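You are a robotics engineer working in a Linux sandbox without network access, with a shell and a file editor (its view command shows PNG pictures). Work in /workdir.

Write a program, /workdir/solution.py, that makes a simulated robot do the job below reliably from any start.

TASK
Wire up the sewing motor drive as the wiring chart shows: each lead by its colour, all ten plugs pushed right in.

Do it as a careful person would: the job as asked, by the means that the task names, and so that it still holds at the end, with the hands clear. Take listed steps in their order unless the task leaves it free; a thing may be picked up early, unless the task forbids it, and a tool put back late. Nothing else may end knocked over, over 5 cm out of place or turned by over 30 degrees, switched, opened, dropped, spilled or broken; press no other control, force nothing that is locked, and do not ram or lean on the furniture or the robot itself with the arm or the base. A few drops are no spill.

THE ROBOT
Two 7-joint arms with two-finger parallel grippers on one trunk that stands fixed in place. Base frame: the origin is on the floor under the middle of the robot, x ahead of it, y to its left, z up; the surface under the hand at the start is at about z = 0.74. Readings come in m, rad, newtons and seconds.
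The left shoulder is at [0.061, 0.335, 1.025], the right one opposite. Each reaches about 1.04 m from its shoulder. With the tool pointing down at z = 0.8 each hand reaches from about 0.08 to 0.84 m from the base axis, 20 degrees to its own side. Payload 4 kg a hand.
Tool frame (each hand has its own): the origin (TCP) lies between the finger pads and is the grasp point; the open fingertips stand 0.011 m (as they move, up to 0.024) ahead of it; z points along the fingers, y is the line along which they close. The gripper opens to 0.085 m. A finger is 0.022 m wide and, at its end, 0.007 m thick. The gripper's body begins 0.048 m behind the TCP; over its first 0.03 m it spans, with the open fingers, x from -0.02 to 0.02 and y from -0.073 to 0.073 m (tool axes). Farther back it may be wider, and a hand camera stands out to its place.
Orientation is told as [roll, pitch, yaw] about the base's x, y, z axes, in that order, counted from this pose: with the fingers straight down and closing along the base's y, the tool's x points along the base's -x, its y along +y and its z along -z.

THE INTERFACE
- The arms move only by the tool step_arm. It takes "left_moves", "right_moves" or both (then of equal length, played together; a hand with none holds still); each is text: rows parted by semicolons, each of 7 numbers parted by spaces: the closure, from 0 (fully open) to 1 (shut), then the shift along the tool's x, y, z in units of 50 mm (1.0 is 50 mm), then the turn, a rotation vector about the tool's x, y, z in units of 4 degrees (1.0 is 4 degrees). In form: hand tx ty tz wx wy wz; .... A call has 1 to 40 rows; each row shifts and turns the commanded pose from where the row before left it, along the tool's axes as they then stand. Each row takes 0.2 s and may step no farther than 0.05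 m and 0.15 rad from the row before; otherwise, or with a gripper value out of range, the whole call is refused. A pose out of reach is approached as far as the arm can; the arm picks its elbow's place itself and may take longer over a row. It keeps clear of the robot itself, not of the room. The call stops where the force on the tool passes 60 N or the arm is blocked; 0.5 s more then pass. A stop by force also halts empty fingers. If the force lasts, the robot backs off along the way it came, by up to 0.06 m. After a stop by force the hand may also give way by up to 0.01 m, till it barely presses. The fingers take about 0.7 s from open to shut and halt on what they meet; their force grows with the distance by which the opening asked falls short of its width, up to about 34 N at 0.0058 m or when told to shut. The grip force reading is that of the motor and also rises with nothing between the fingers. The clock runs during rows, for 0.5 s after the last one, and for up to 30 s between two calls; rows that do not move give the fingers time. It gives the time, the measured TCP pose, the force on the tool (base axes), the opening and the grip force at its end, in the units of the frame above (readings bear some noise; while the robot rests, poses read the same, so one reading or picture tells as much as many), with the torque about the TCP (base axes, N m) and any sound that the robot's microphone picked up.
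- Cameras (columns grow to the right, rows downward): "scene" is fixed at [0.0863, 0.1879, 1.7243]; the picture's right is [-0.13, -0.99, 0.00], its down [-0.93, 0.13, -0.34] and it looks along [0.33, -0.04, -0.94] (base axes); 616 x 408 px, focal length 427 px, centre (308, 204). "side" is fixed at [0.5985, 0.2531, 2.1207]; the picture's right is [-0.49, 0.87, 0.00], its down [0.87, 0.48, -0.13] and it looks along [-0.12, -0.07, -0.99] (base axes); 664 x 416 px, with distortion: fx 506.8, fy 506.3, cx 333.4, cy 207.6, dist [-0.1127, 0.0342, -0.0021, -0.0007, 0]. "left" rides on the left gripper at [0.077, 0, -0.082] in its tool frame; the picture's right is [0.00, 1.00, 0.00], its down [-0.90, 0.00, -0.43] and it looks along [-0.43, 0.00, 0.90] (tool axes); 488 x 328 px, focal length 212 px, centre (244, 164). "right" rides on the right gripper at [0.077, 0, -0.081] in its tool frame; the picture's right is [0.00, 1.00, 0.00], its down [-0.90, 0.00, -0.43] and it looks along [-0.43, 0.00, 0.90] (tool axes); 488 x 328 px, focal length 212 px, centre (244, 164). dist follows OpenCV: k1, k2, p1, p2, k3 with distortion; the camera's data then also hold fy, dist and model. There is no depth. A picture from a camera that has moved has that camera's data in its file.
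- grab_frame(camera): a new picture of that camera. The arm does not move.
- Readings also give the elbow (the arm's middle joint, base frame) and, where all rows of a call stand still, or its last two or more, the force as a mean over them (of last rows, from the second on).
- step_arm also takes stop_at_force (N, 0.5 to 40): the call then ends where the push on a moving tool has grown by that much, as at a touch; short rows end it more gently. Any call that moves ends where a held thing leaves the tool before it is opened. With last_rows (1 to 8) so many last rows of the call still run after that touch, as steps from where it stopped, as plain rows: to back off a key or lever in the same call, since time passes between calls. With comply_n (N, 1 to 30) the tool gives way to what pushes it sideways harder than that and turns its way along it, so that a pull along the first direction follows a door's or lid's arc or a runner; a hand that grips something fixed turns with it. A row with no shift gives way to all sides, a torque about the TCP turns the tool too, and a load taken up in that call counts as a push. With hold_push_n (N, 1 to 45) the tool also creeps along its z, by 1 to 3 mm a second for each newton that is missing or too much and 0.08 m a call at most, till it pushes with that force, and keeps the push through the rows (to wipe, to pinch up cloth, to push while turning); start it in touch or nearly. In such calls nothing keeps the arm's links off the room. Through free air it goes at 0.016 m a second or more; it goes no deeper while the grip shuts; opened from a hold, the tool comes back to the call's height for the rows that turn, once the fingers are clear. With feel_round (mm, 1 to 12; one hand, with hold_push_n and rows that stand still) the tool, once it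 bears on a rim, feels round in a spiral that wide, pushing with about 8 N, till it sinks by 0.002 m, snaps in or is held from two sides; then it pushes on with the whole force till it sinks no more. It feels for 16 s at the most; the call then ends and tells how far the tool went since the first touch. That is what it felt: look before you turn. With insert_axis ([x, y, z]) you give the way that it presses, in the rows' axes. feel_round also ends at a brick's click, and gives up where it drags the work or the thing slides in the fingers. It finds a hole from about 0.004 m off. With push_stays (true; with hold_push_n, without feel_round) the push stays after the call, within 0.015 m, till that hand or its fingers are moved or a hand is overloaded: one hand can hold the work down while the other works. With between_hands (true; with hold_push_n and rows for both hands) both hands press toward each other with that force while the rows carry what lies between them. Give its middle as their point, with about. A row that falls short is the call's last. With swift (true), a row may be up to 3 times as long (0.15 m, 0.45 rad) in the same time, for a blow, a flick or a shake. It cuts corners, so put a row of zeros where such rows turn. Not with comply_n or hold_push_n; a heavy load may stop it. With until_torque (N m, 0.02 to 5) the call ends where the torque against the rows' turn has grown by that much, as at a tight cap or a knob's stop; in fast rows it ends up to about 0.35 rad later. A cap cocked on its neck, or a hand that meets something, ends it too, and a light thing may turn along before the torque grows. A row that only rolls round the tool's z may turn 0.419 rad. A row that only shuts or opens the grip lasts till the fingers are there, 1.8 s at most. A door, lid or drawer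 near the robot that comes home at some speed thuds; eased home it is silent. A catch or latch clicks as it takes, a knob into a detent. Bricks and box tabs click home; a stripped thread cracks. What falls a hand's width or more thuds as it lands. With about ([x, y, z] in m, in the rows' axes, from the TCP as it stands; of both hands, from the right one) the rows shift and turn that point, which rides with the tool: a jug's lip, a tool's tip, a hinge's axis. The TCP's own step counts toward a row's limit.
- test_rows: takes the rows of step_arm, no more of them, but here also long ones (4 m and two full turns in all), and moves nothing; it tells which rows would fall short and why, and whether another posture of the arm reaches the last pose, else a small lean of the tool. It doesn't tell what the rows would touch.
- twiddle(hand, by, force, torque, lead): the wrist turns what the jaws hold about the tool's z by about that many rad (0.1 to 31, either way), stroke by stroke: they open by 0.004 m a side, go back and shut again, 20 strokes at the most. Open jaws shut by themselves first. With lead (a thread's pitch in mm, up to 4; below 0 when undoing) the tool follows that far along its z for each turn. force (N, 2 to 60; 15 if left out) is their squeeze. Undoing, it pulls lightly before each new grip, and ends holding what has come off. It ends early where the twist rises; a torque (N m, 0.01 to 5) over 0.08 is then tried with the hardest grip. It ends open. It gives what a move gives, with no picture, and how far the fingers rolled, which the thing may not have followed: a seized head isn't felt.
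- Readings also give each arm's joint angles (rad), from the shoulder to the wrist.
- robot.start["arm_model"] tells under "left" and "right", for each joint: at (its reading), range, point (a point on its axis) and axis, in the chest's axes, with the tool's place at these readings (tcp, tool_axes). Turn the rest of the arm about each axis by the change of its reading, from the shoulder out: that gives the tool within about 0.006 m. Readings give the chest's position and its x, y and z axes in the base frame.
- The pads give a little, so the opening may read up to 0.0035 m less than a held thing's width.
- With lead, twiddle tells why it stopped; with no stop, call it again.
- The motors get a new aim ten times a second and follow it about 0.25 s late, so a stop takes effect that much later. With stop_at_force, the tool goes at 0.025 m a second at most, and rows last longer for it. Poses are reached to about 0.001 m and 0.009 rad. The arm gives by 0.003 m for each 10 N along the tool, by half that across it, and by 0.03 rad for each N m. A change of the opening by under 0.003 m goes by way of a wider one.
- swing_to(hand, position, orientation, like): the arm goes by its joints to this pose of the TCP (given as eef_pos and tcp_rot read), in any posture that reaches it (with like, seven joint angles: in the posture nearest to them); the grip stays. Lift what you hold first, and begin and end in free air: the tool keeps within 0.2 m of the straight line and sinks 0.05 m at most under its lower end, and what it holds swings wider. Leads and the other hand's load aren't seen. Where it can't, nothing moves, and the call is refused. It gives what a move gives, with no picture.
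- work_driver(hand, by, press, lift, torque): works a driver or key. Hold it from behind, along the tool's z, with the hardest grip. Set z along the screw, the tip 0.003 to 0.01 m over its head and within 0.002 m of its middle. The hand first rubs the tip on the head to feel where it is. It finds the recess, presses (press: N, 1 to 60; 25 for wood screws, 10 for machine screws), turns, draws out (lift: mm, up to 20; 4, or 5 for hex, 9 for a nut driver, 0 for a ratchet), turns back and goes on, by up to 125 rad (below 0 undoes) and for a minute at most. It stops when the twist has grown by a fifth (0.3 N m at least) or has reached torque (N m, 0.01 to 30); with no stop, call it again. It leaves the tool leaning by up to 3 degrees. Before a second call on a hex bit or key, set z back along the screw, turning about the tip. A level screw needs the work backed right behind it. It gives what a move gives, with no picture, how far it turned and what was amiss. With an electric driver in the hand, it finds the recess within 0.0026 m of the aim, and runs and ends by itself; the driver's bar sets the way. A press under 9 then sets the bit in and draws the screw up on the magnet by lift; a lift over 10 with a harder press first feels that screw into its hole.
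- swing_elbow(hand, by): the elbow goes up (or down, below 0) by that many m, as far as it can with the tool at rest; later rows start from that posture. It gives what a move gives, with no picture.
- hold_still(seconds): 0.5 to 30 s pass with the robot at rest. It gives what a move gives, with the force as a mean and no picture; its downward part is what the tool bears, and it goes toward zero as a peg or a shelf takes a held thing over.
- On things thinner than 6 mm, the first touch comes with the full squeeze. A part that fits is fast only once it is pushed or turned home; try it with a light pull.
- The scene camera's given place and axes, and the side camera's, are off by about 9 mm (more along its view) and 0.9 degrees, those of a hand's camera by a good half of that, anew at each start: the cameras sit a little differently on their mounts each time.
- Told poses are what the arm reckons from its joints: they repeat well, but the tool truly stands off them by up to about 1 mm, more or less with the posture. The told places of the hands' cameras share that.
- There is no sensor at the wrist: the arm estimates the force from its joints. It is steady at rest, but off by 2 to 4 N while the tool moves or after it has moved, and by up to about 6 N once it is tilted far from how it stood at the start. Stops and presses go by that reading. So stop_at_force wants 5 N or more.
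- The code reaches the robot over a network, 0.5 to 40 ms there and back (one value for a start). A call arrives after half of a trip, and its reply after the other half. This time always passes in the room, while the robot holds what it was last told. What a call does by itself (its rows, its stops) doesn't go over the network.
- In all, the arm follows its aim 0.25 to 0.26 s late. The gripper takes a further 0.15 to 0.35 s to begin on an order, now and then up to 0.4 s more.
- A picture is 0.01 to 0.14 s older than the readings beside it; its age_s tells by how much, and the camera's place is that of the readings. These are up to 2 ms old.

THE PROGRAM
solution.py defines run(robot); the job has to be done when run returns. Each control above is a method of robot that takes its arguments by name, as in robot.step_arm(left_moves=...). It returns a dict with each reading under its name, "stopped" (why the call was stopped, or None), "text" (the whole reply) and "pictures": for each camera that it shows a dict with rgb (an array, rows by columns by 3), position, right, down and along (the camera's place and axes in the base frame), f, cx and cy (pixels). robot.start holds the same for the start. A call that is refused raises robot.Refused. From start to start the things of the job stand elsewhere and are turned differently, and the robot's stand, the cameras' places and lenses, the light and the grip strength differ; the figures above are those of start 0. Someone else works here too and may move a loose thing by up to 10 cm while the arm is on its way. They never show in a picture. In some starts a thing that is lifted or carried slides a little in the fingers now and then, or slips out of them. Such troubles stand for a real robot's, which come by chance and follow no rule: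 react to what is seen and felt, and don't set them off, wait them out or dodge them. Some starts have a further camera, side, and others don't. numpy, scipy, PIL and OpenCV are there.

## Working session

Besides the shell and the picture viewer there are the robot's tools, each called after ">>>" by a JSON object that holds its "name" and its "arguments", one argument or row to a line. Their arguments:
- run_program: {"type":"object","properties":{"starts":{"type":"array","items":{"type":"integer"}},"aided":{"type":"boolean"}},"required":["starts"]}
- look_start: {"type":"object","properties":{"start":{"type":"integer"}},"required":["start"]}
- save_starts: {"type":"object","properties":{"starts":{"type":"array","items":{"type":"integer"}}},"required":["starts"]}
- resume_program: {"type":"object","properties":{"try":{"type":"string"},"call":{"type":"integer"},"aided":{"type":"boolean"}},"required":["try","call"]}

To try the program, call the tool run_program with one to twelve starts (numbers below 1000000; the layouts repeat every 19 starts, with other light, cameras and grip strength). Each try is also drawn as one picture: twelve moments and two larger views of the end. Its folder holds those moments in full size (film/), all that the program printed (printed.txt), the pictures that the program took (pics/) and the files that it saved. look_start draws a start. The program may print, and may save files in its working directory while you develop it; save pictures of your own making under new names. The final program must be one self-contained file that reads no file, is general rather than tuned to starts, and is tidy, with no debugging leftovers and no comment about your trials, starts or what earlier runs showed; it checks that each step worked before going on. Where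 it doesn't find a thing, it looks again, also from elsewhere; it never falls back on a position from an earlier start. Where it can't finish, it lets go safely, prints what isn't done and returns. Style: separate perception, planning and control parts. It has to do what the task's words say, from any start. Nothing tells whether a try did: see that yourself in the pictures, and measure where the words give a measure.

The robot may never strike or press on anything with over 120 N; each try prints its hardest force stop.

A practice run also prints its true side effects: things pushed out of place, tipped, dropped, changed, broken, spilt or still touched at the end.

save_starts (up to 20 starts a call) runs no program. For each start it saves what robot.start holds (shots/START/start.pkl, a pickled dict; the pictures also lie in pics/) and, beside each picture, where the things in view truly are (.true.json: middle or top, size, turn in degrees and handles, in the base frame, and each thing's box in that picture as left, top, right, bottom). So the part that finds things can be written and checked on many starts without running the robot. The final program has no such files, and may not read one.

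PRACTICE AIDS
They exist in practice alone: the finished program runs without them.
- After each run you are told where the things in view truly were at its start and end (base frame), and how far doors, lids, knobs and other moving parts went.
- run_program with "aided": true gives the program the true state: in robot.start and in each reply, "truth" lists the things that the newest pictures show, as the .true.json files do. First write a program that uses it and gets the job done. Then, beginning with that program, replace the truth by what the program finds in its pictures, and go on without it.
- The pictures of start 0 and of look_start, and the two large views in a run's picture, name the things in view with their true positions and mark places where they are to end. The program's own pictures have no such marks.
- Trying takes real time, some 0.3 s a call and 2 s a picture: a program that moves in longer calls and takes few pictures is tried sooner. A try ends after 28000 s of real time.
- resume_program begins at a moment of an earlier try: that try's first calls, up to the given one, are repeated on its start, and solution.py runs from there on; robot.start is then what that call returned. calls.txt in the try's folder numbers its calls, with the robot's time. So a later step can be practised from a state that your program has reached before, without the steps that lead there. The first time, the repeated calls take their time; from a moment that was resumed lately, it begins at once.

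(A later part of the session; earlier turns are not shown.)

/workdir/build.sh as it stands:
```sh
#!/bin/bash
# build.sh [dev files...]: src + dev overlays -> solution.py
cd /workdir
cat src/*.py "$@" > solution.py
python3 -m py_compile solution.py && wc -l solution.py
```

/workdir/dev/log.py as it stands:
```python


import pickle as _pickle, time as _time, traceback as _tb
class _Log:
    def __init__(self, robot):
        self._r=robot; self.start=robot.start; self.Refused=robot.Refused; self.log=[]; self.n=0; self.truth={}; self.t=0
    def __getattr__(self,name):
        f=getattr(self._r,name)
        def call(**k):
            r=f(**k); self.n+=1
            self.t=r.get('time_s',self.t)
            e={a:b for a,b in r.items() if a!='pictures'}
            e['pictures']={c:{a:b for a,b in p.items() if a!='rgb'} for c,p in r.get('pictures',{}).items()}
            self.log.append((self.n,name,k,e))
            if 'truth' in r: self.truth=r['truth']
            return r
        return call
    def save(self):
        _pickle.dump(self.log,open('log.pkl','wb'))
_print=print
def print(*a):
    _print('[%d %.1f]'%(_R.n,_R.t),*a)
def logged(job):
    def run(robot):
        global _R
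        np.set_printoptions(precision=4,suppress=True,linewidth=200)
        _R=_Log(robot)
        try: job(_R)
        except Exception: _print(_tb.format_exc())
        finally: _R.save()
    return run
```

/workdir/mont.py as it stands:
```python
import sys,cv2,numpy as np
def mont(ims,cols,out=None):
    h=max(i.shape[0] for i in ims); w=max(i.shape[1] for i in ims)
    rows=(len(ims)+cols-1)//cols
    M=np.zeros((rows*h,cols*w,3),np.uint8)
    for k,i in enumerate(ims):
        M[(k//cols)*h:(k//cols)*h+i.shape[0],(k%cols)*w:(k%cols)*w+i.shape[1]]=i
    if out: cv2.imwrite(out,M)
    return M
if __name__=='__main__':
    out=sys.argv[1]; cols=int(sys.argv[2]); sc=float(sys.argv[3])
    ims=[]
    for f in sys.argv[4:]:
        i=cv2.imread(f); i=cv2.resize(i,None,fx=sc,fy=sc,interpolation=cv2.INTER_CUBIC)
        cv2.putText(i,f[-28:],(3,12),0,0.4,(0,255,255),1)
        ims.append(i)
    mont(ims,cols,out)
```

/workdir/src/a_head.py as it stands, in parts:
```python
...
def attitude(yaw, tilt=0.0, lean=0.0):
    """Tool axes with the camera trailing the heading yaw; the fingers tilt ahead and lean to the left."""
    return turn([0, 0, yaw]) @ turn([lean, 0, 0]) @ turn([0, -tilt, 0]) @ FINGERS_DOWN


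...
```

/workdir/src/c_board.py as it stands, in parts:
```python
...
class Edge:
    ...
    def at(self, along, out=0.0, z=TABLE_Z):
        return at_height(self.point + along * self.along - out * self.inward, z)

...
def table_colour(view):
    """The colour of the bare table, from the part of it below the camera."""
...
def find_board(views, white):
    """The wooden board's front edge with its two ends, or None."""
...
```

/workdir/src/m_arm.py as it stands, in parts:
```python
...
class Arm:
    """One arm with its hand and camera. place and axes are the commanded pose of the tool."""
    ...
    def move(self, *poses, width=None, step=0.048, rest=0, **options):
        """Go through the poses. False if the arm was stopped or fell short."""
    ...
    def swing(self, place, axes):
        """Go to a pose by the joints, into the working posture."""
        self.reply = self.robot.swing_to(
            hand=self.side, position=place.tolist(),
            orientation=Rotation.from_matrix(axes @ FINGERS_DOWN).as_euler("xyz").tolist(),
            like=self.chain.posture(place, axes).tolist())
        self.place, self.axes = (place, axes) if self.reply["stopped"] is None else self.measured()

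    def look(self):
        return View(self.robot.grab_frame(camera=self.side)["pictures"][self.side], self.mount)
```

>>> {"name": "run_program", "arguments": {
  "starts": [13,4,21],
  "aided": true
}}

```text
start 13: the program ran to its end; ended at 35 s after 23 calls; force stops 0; side effects: none; picture: runs/007_start13/film.png
truly, at the start (base frame, m): black lead middle [0.625, 0.024, 0.742]; black plug middle [0.624, 0.211, 0.746], turned -174.0 degrees; black plug middle [0.626, -0.162, 0.746], turned -173.0 degrees; yellow lead middle [0.535, -0.005, 0.742]; yellow plug middle [0.493, 0.177, 0.746], turned -162.0 degrees; yellow plug middle [0.576, -0.187, 0.746], turned -161.0 degrees; blue lead middle [0.6, 0.113, 0.743]; blue plug middle [0.59, 0.3, 0.747], turned 174.0 degrees; blue plug middle [0.608, -0.073, 0.746], turned -10.0 degrees; red lead middle [0.48, 0.016, 0.742]; red plug middle [0.43, 0.196, 0.746], turned -159.0 degrees; red plug middle [0.531, -0.164, 0.746], turned -159.0 degrees; green lead middle [0.581, 0.201, 0.742]; green plug middle [0.613, 0.387, 0.746], turned 176.0 degrees; green plug middle [0.55, 0.014, 0.746], turned 178.0 degrees; brown darning wool middle [0.432, -0.35, 0.761], turned -90.0 degrees
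truly, at the end (base frame, m): black lead middle [0.625, 0.024, 0.742]; black plug middle [0.624, 0.211, 0.746], turned -174.0 degrees; black plug middle [0.626, -0.162, 0.746], turned -173.0 degrees; yellow lead middle [0.535, -0.005, 0.742]; yellow plug middle [0.493, 0.177, 0.746], turned -162.0 degrees; yellow plug middle [0.576, -0.187, 0.746], turned -161.0 degrees; blue lead middle [0.6, 0.113, 0.743]; blue plug middle [0.59, 0.3, 0.747], turned 174.0 degrees; blue plug middle [0.608, -0.073, 0.746], turned -10.0 degrees; red lead middle [0.48, 0.016, 0.742]; red plug middle [0.43, 0.196, 0.746], turned -159.0 degrees; red plug middle [0.531, -0.164, 0.746], turned -159.0 degrees; green lead middle [0.581, 0.201, 0.742]; green plug middle [0.613, 0.387, 0.746], turned 176.0 degrees; green plug middle [0.55, 0.014, 0.746], turned 178.0 degrees; red button tube middle [0.432, -0.5, 0.762], turned -90.0 degrees
[1 5.0] True [-0.0009 -0.6078  1.3351]
[2 17.8] None [ 1.007  0.586  0.909  1.396  2.681 -1.379 -0.093] [0.1931 0.134  1.3719]
[3 17.8] Edge(point=array([0.654, 0.05 , 0.74 ]), yaw=np.float64(0.0), left=np.float64(0.34400000000000086), right=np.float64(-0.2659999999999997)) [214.3125 212.8359 212.7969]
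[4 19.9] True [ 1.265  0.641  1.119  1.714  2.496 -0.496  0.044]
[6 22.6] True [ 1.199  1.14   1.028  1.028  2.403 -0.983 -0.421] [ 0.2079 -0.025   1.196 ]
[8 24.3] True [ 1.183  1.014  0.988  1.349  2.367 -0.798 -0.176] [0.2039 0.     1.2431]
[10 25.4] True [ 1.08   0.883  0.902  1.58   2.347 -0.635  0.054] [0.221  0.044  1.2881]
[12 26.6] True [ 0.915  0.775  0.812  1.74   2.297 -0.513  0.309] [0.248  0.099  1.3221]
[14 27.7] True [ 0.677  0.688  0.693  1.841  2.239 -0.435  0.579] [0.275 0.166 1.347]
[16 28.8] True [ 0.405  0.642  0.581  1.874  2.183 -0.417  0.843] [0.2969 0.236  1.36  ]
[18 31.3] True [ 0.384  0.942  0.764  0.965  2.564 -1.52   0.229] [0.381  0.2081 1.268 ]
[20 32.7] True [ 0.576  1.061  0.752  0.667  2.498 -1.658 -0.138] [0.374  0.1349 1.226 ]
[22 35.2] False [ 0.518  1.281  0.749  0.04   2.351 -1.913 -0.503] [0.415  0.1359 1.1409]

start 4: the program ran to its end; ended at 31 s after 23 calls; force stops 0; side effects: none; picture: runs/007_start4/film.png
truly, at the start (base frame, m): black lead middle [0.558, -0.04, 0.742]; black plug middle [0.565, 0.147, 0.746], turned -178.0 degrees; black plug middle [0.548, -0.226, 0.746], turned -176.0 degrees; yellow lead middle [0.489, -0.081, 0.745]; yellow plug middle [0.62, 0.031, 0.747], turned 103.0 degrees; yellow plug middle [0.441, -0.251, 0.747], turned 1.0 degrees; blue lead middle [0.606, 0.02, 0.742]; blue plug middle [0.603, 0.207, 0.746], turned -174.0 degrees; blue plug middle [0.609, -0.167, 0.746], turned -172.0 degrees; red lead middle [0.551, 0.133, 0.743]; red plug middle [0.59, 0.312, 0.746], turned -23.0 degrees; red plug middle [0.592, -0.037, 0.747], turned -156.0 degrees; green lead middle [0.53, 0.048, 0.744]; green plug middle [0.51, 0.234, 0.746], turned 11.0 degrees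; green plug middle [0.505, -0.137, 0.746], turned 165.0 degrees; brown darning wool middle [0.432, -0.4, 0.761], turned -90.0 degrees
truly, at the end (base frame, m): black lead middle [0.558, -0.04, 0.742]; black plug middle [0.565, 0.147, 0.746], turned -178.0 degrees; black plug middle [0.548, -0.226, 0.746], turned -176.0 degrees; yellow lead middle [0.489, -0.081, 0.745]; yellow plug middle [0.62, 0.031, 0.747], turned 103.0 degrees; yellow plug middle [0.441, -0.251, 0.747], turned 1.0 degrees; blue lead middle [0.606, 0.02, 0.742]; blue plug middle [0.603, 0.207, 0.746], turned -174.0 degrees; blue plug middle [0.609, -0.167, 0.746], turned -172.0 degrees; red lead middle [0.551, 0.133, 0.743]; red plug middle [0.59, 0.312, 0.746], turned -23.0 degrees; red plug middle [0.592, -0.037, 0.747], turned -156.0 degrees; green lead middle [0.53, 0.048, 0.744]; green plug middle [0.51, 0.234, 0.746], turned 11.0 degrees; green plug middle [0.505, -0.137, 0.746], turned 165.0 degrees; red button tube middle [0.432, -0.55, 0.762], turned -90.0 degrees
[1 2.3] True [-0.0152 -0.553   1.3742]
[2 13.8] None [ 0.998  0.583  0.899  1.398  2.683 -1.377 -0.091] [0.1939 0.1361 1.3731]
[3 13.8] Edge(point=array([0.652, 0.05 , 0.74 ]), yaw=np.float64(0.0), left=np.float64(0.2920000000000008), right=np.float64(-0.33599999999999974)) [168.7969 173.9375 177.2207]
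[4 15.8] True [ 1.293  0.682  1.04   1.595  2.69  -0.543 -0.246]
[6 17.9] True [ 1.133  1.227  0.942  0.675  2.536 -1.141 -0.672] [ 0.236 -0.027  1.161]
[8 19.6] True [ 1.166  1.058  0.881  1.129  2.552 -0.876 -0.443] [ 0.2129 -0.006   1.227 ]
[10 20.7] True [ 1.112  0.923  0.838  1.435  2.517 -0.682 -0.211] [0.2161 0.03   1.2749]
[12 22.4] True [ 0.979  0.805  0.766  1.646  2.478 -0.532  0.024] [0.2369 0.08   1.3129]
[14 23.3] True [ 0.745  0.693  0.621  1.792  2.468 -0.405  0.255] [0.264  0.151  1.3462]
[16 24.2] True [ 0.459  0.625  0.478  1.869  2.417 -0.34   0.522] [0.286  0.2251 1.3639]
[18 26.6] True [ 0.412  0.929  0.627  0.935  2.649 -1.501  0.089] [0.3739 0.1999 1.274 ]
[20 28.9] True [ 0.565  1.133  0.62   0.44   2.555 -1.735 -0.319] [0.387  0.1311 1.1999]
[22 31.4] False [ 0.518  1.283  0.63   0.038  2.468 -1.911 -0.51 ] [0.4151 0.1358 1.1409]

start 21: the program ran to its end; ended at 34 s after 23 calls; force stops 0; side effects: none; picture: runs/007_start21/film.png
truly, at the start (base frame, m): black lead middle [0.439, -0.005, 0.742]; black plug middle [0.424, 0.179, 0.746], turned 179.0 degrees; black plug middle [0.471, -0.188, 0.746], turned -169.0 degrees; yellow lead middle [0.359, -0.067, 0.742]; yellow plug middle [0.351, 0.12, 0.746], turned -173.0 degrees; yellow plug middle [0.367, -0.253, 0.746], turned -172.0 degrees; blue lead middle [0.447, 0.081, 0.743]; blue plug middle [0.446, 0.267, 0.746], turned 2.0 degrees; blue plug middle [0.469, -0.103, 0.747], turned -179.0 degrees; red lead middle [0.311, 0.035, 0.742]; red plug middle [0.332, 0.221, 0.746], turned 179.0 degrees; red plug middle [0.29, -0.15, 0.746], turned 179.0 degrees; green lead middle [0.399, -0.037, 0.742]; green plug middle [0.385, 0.152, 0.746], turned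 -171.0 degrees; green plug middle [0.413, -0.225, 0.746], turned -169.0 degrees; wiring chart middle [0.816, 0.15, 0.873], turned -92.0 degrees
truly, at the end (base frame, m): black lead middle [0.439, -0.005, 0.742]; black plug middle [0.424, 0.179, 0.746], turned 179.0 degrees; black plug middle [0.471, -0.188, 0.746], turned -169.0 degrees; yellow lead middle [0.359, -0.067, 0.742]; yellow plug middle [0.351, 0.12, 0.746], turned -173.0 degrees; yellow plug middle [0.367, -0.253, 0.746], turned -172.0 degrees; blue lead middle [0.447, 0.081, 0.743]; blue plug middle [0.446, 0.267, 0.746], turned 2.0 degrees; blue plug middle [0.469, -0.103, 0.747], turned -179.0 degrees; red lead middle [0.311, 0.035, 0.742]; red plug middle [0.332, 0.221, 0.746], turned 179.0 degrees; red plug middle [0.29, -0.15, 0.746], turned 179.0 degrees; green lead middle [0.399, -0.037, 0.742]; green plug middle [0.385, 0.152, 0.746], turned -171.0 degrees; green plug middle [0.413, -0.225, 0.746], turned -169.0 degrees; case lid middle [0.5, -0.405, 0.776], turned -180.0 degrees
[1 5.3] True [ 0.0211 -0.6481  1.298 ]
[2 17.9] None [ 1.005  0.586  0.908  1.398  2.681 -1.375 -0.094] [0.1929 0.134  1.3731]
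[3 17.9] Edge(point=array([0.51  , 0.0497, 0.74  ]), yaw=np.float64(0.008726646259971648), left=np.float64(0.2920000000000008), right=np.float64(-0.32999999999999974)) [192.0361 190.1328 181.999 ]
[4 20.1] True [ 1.826  0.641  1.401  1.932  2.688 -0.504 -0.339]
[6 22.6] True [ 1.492  1.079  1.     1.185  2.545 -0.955 -0.686] [ 0.0981 -0.0421  1.219 ]
[8 24.2] True [ 1.504  0.925  0.965  1.548  2.545 -0.721 -0.496] [ 0.09   -0.0079  1.2741]
[10 25.1] True [ 1.445  0.775  0.922  1.836  2.515 -0.513 -0.284] [0.1049 0.0352 1.322 ]
[12 26.1] True [ 1.283  0.625  0.833  2.058  2.485 -0.325 -0.054] [0.1378 0.0921 1.3631]
[14 27.0] True [ 0.96   0.482  0.632  2.224  2.454 -0.154  0.213] [0.179 0.171 1.396]
[16 28.0] True [ 0.419  0.386  0.278  2.313  2.463 -0.04   0.483] [0.2091 0.27   1.4142]
[18 29.8] True [ 0.654  0.628  0.709  1.578  2.716 -1.201  0.145] [0.263  0.1832 1.3631]
[20 31.9] True [ 0.89   0.777  0.663  1.276  2.641 -1.34  -0.22 ] [0.2531 0.103  1.322 ]
[22 34.4] True [ 0.892  1.187  0.618  0.298  2.498 -1.78  -0.74 ] [0.311 0.03  1.179]
```

```bash
cd /workdir; python3 mont.py view/a.png 4 1 $(ls runs/007_start13/pics/0*_left.png | tail -11); python3 mont.py view/b.png 4 1 $(ls runs/007_start21/pics/0*_left.png | tail -11)
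```

```text
(no output)
```

View /workdir/view/a.png

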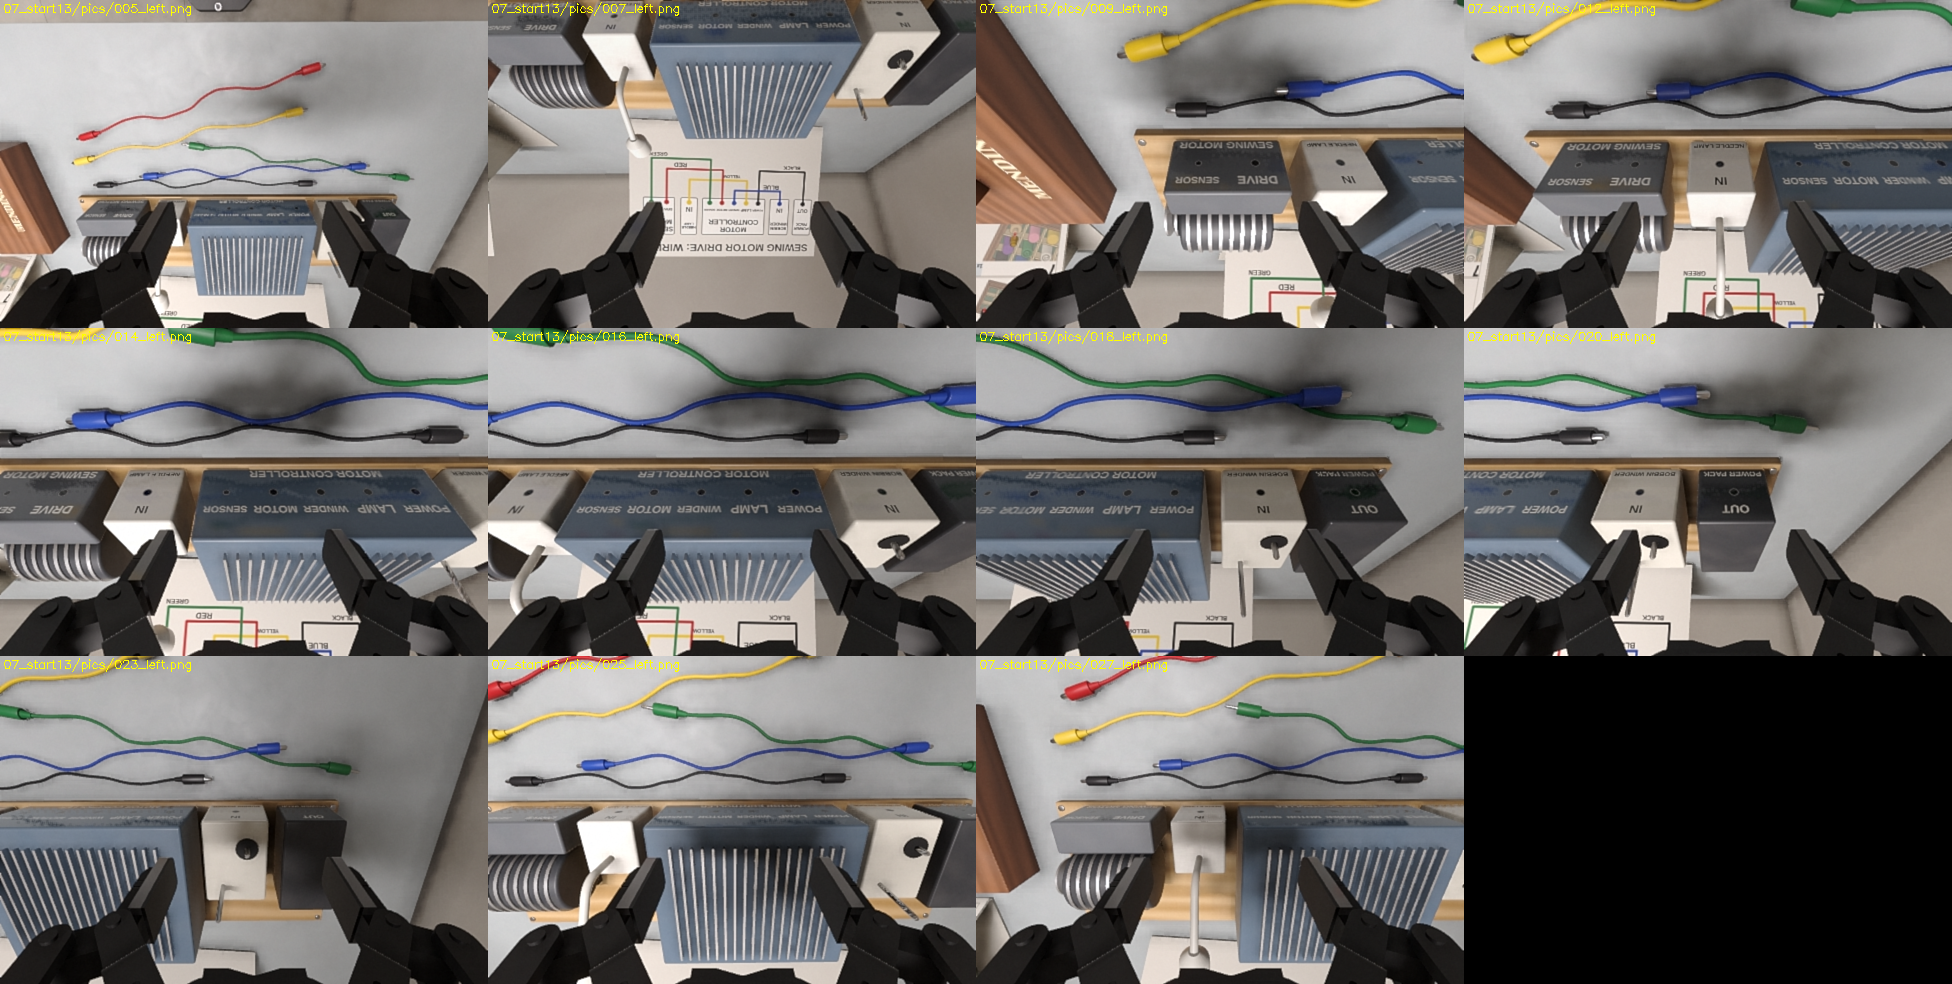

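View /workdir/view/b.png

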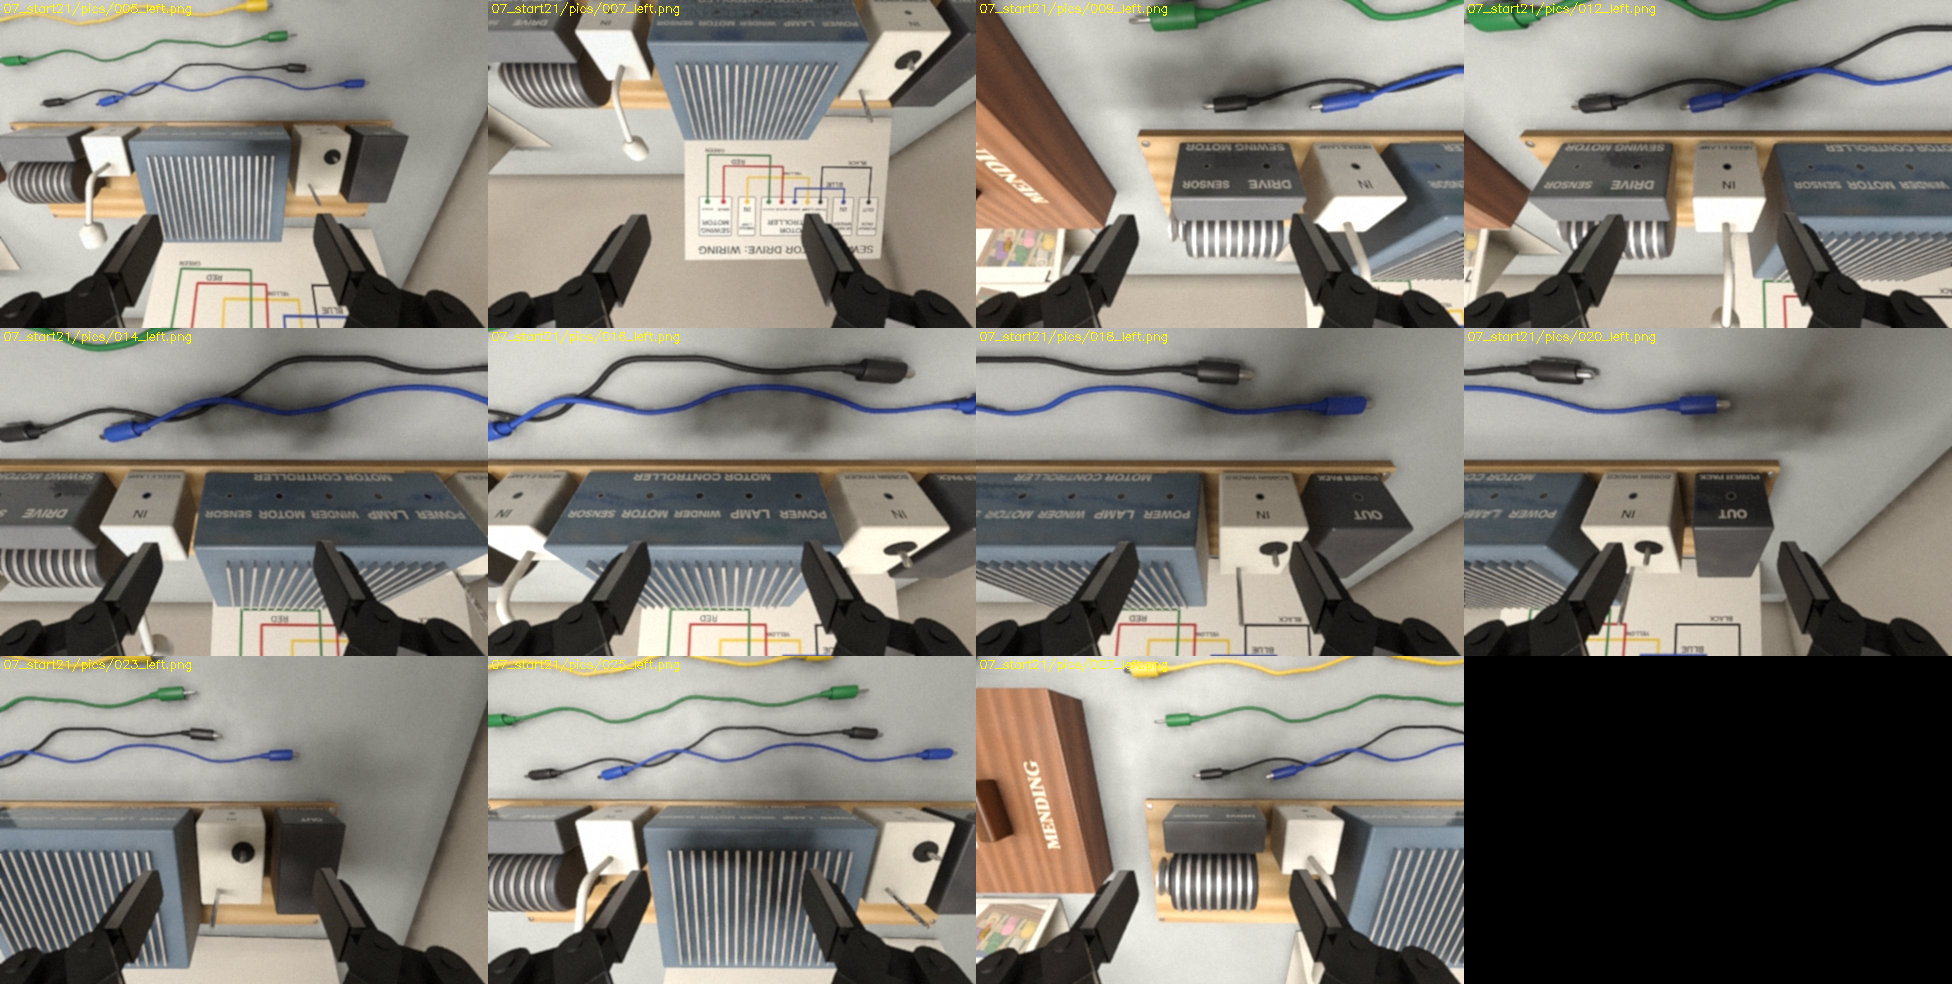

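```bash
cd /workdir && cat > dev/survey.py <<'E'

def _job(robot):
    L,R=Arm(robot,'left'),Arm(robot,'right')
    R.move((np.array([0.3,-0.52,1.05]),attitude(0)))
    L.swing(np.array([0.48,0.1,1.02]),attitude(0))
    v=L.look()
    white=table_colour(v)
    e=find_board([v],white)
    print(e,white,L.reply['stopped'])
    mid=(e.left+e.right)/2
    ok=[L.move((e.at(mid+0.03,0.0,0.99),attitude(e.yaw,0.87)))]
    L.look()
    for a in np.linspace(e.right+0.09,e.left-0.07,6):
        ok.append(L.move((e.at(a,0.03,0.85),attitude(e.yaw,0.43))))
        L.look()
    for a in (mid+0.17,mid-0.13):
        ok.append(L.move((e.at(a,0.11,0.95),attitude(e.yaw,0))))
        L.look()
    print(ok)
run=logged(_job)
E
./build.sh dev/log.py dev/survey.py
```

```text
357 solution.py
```

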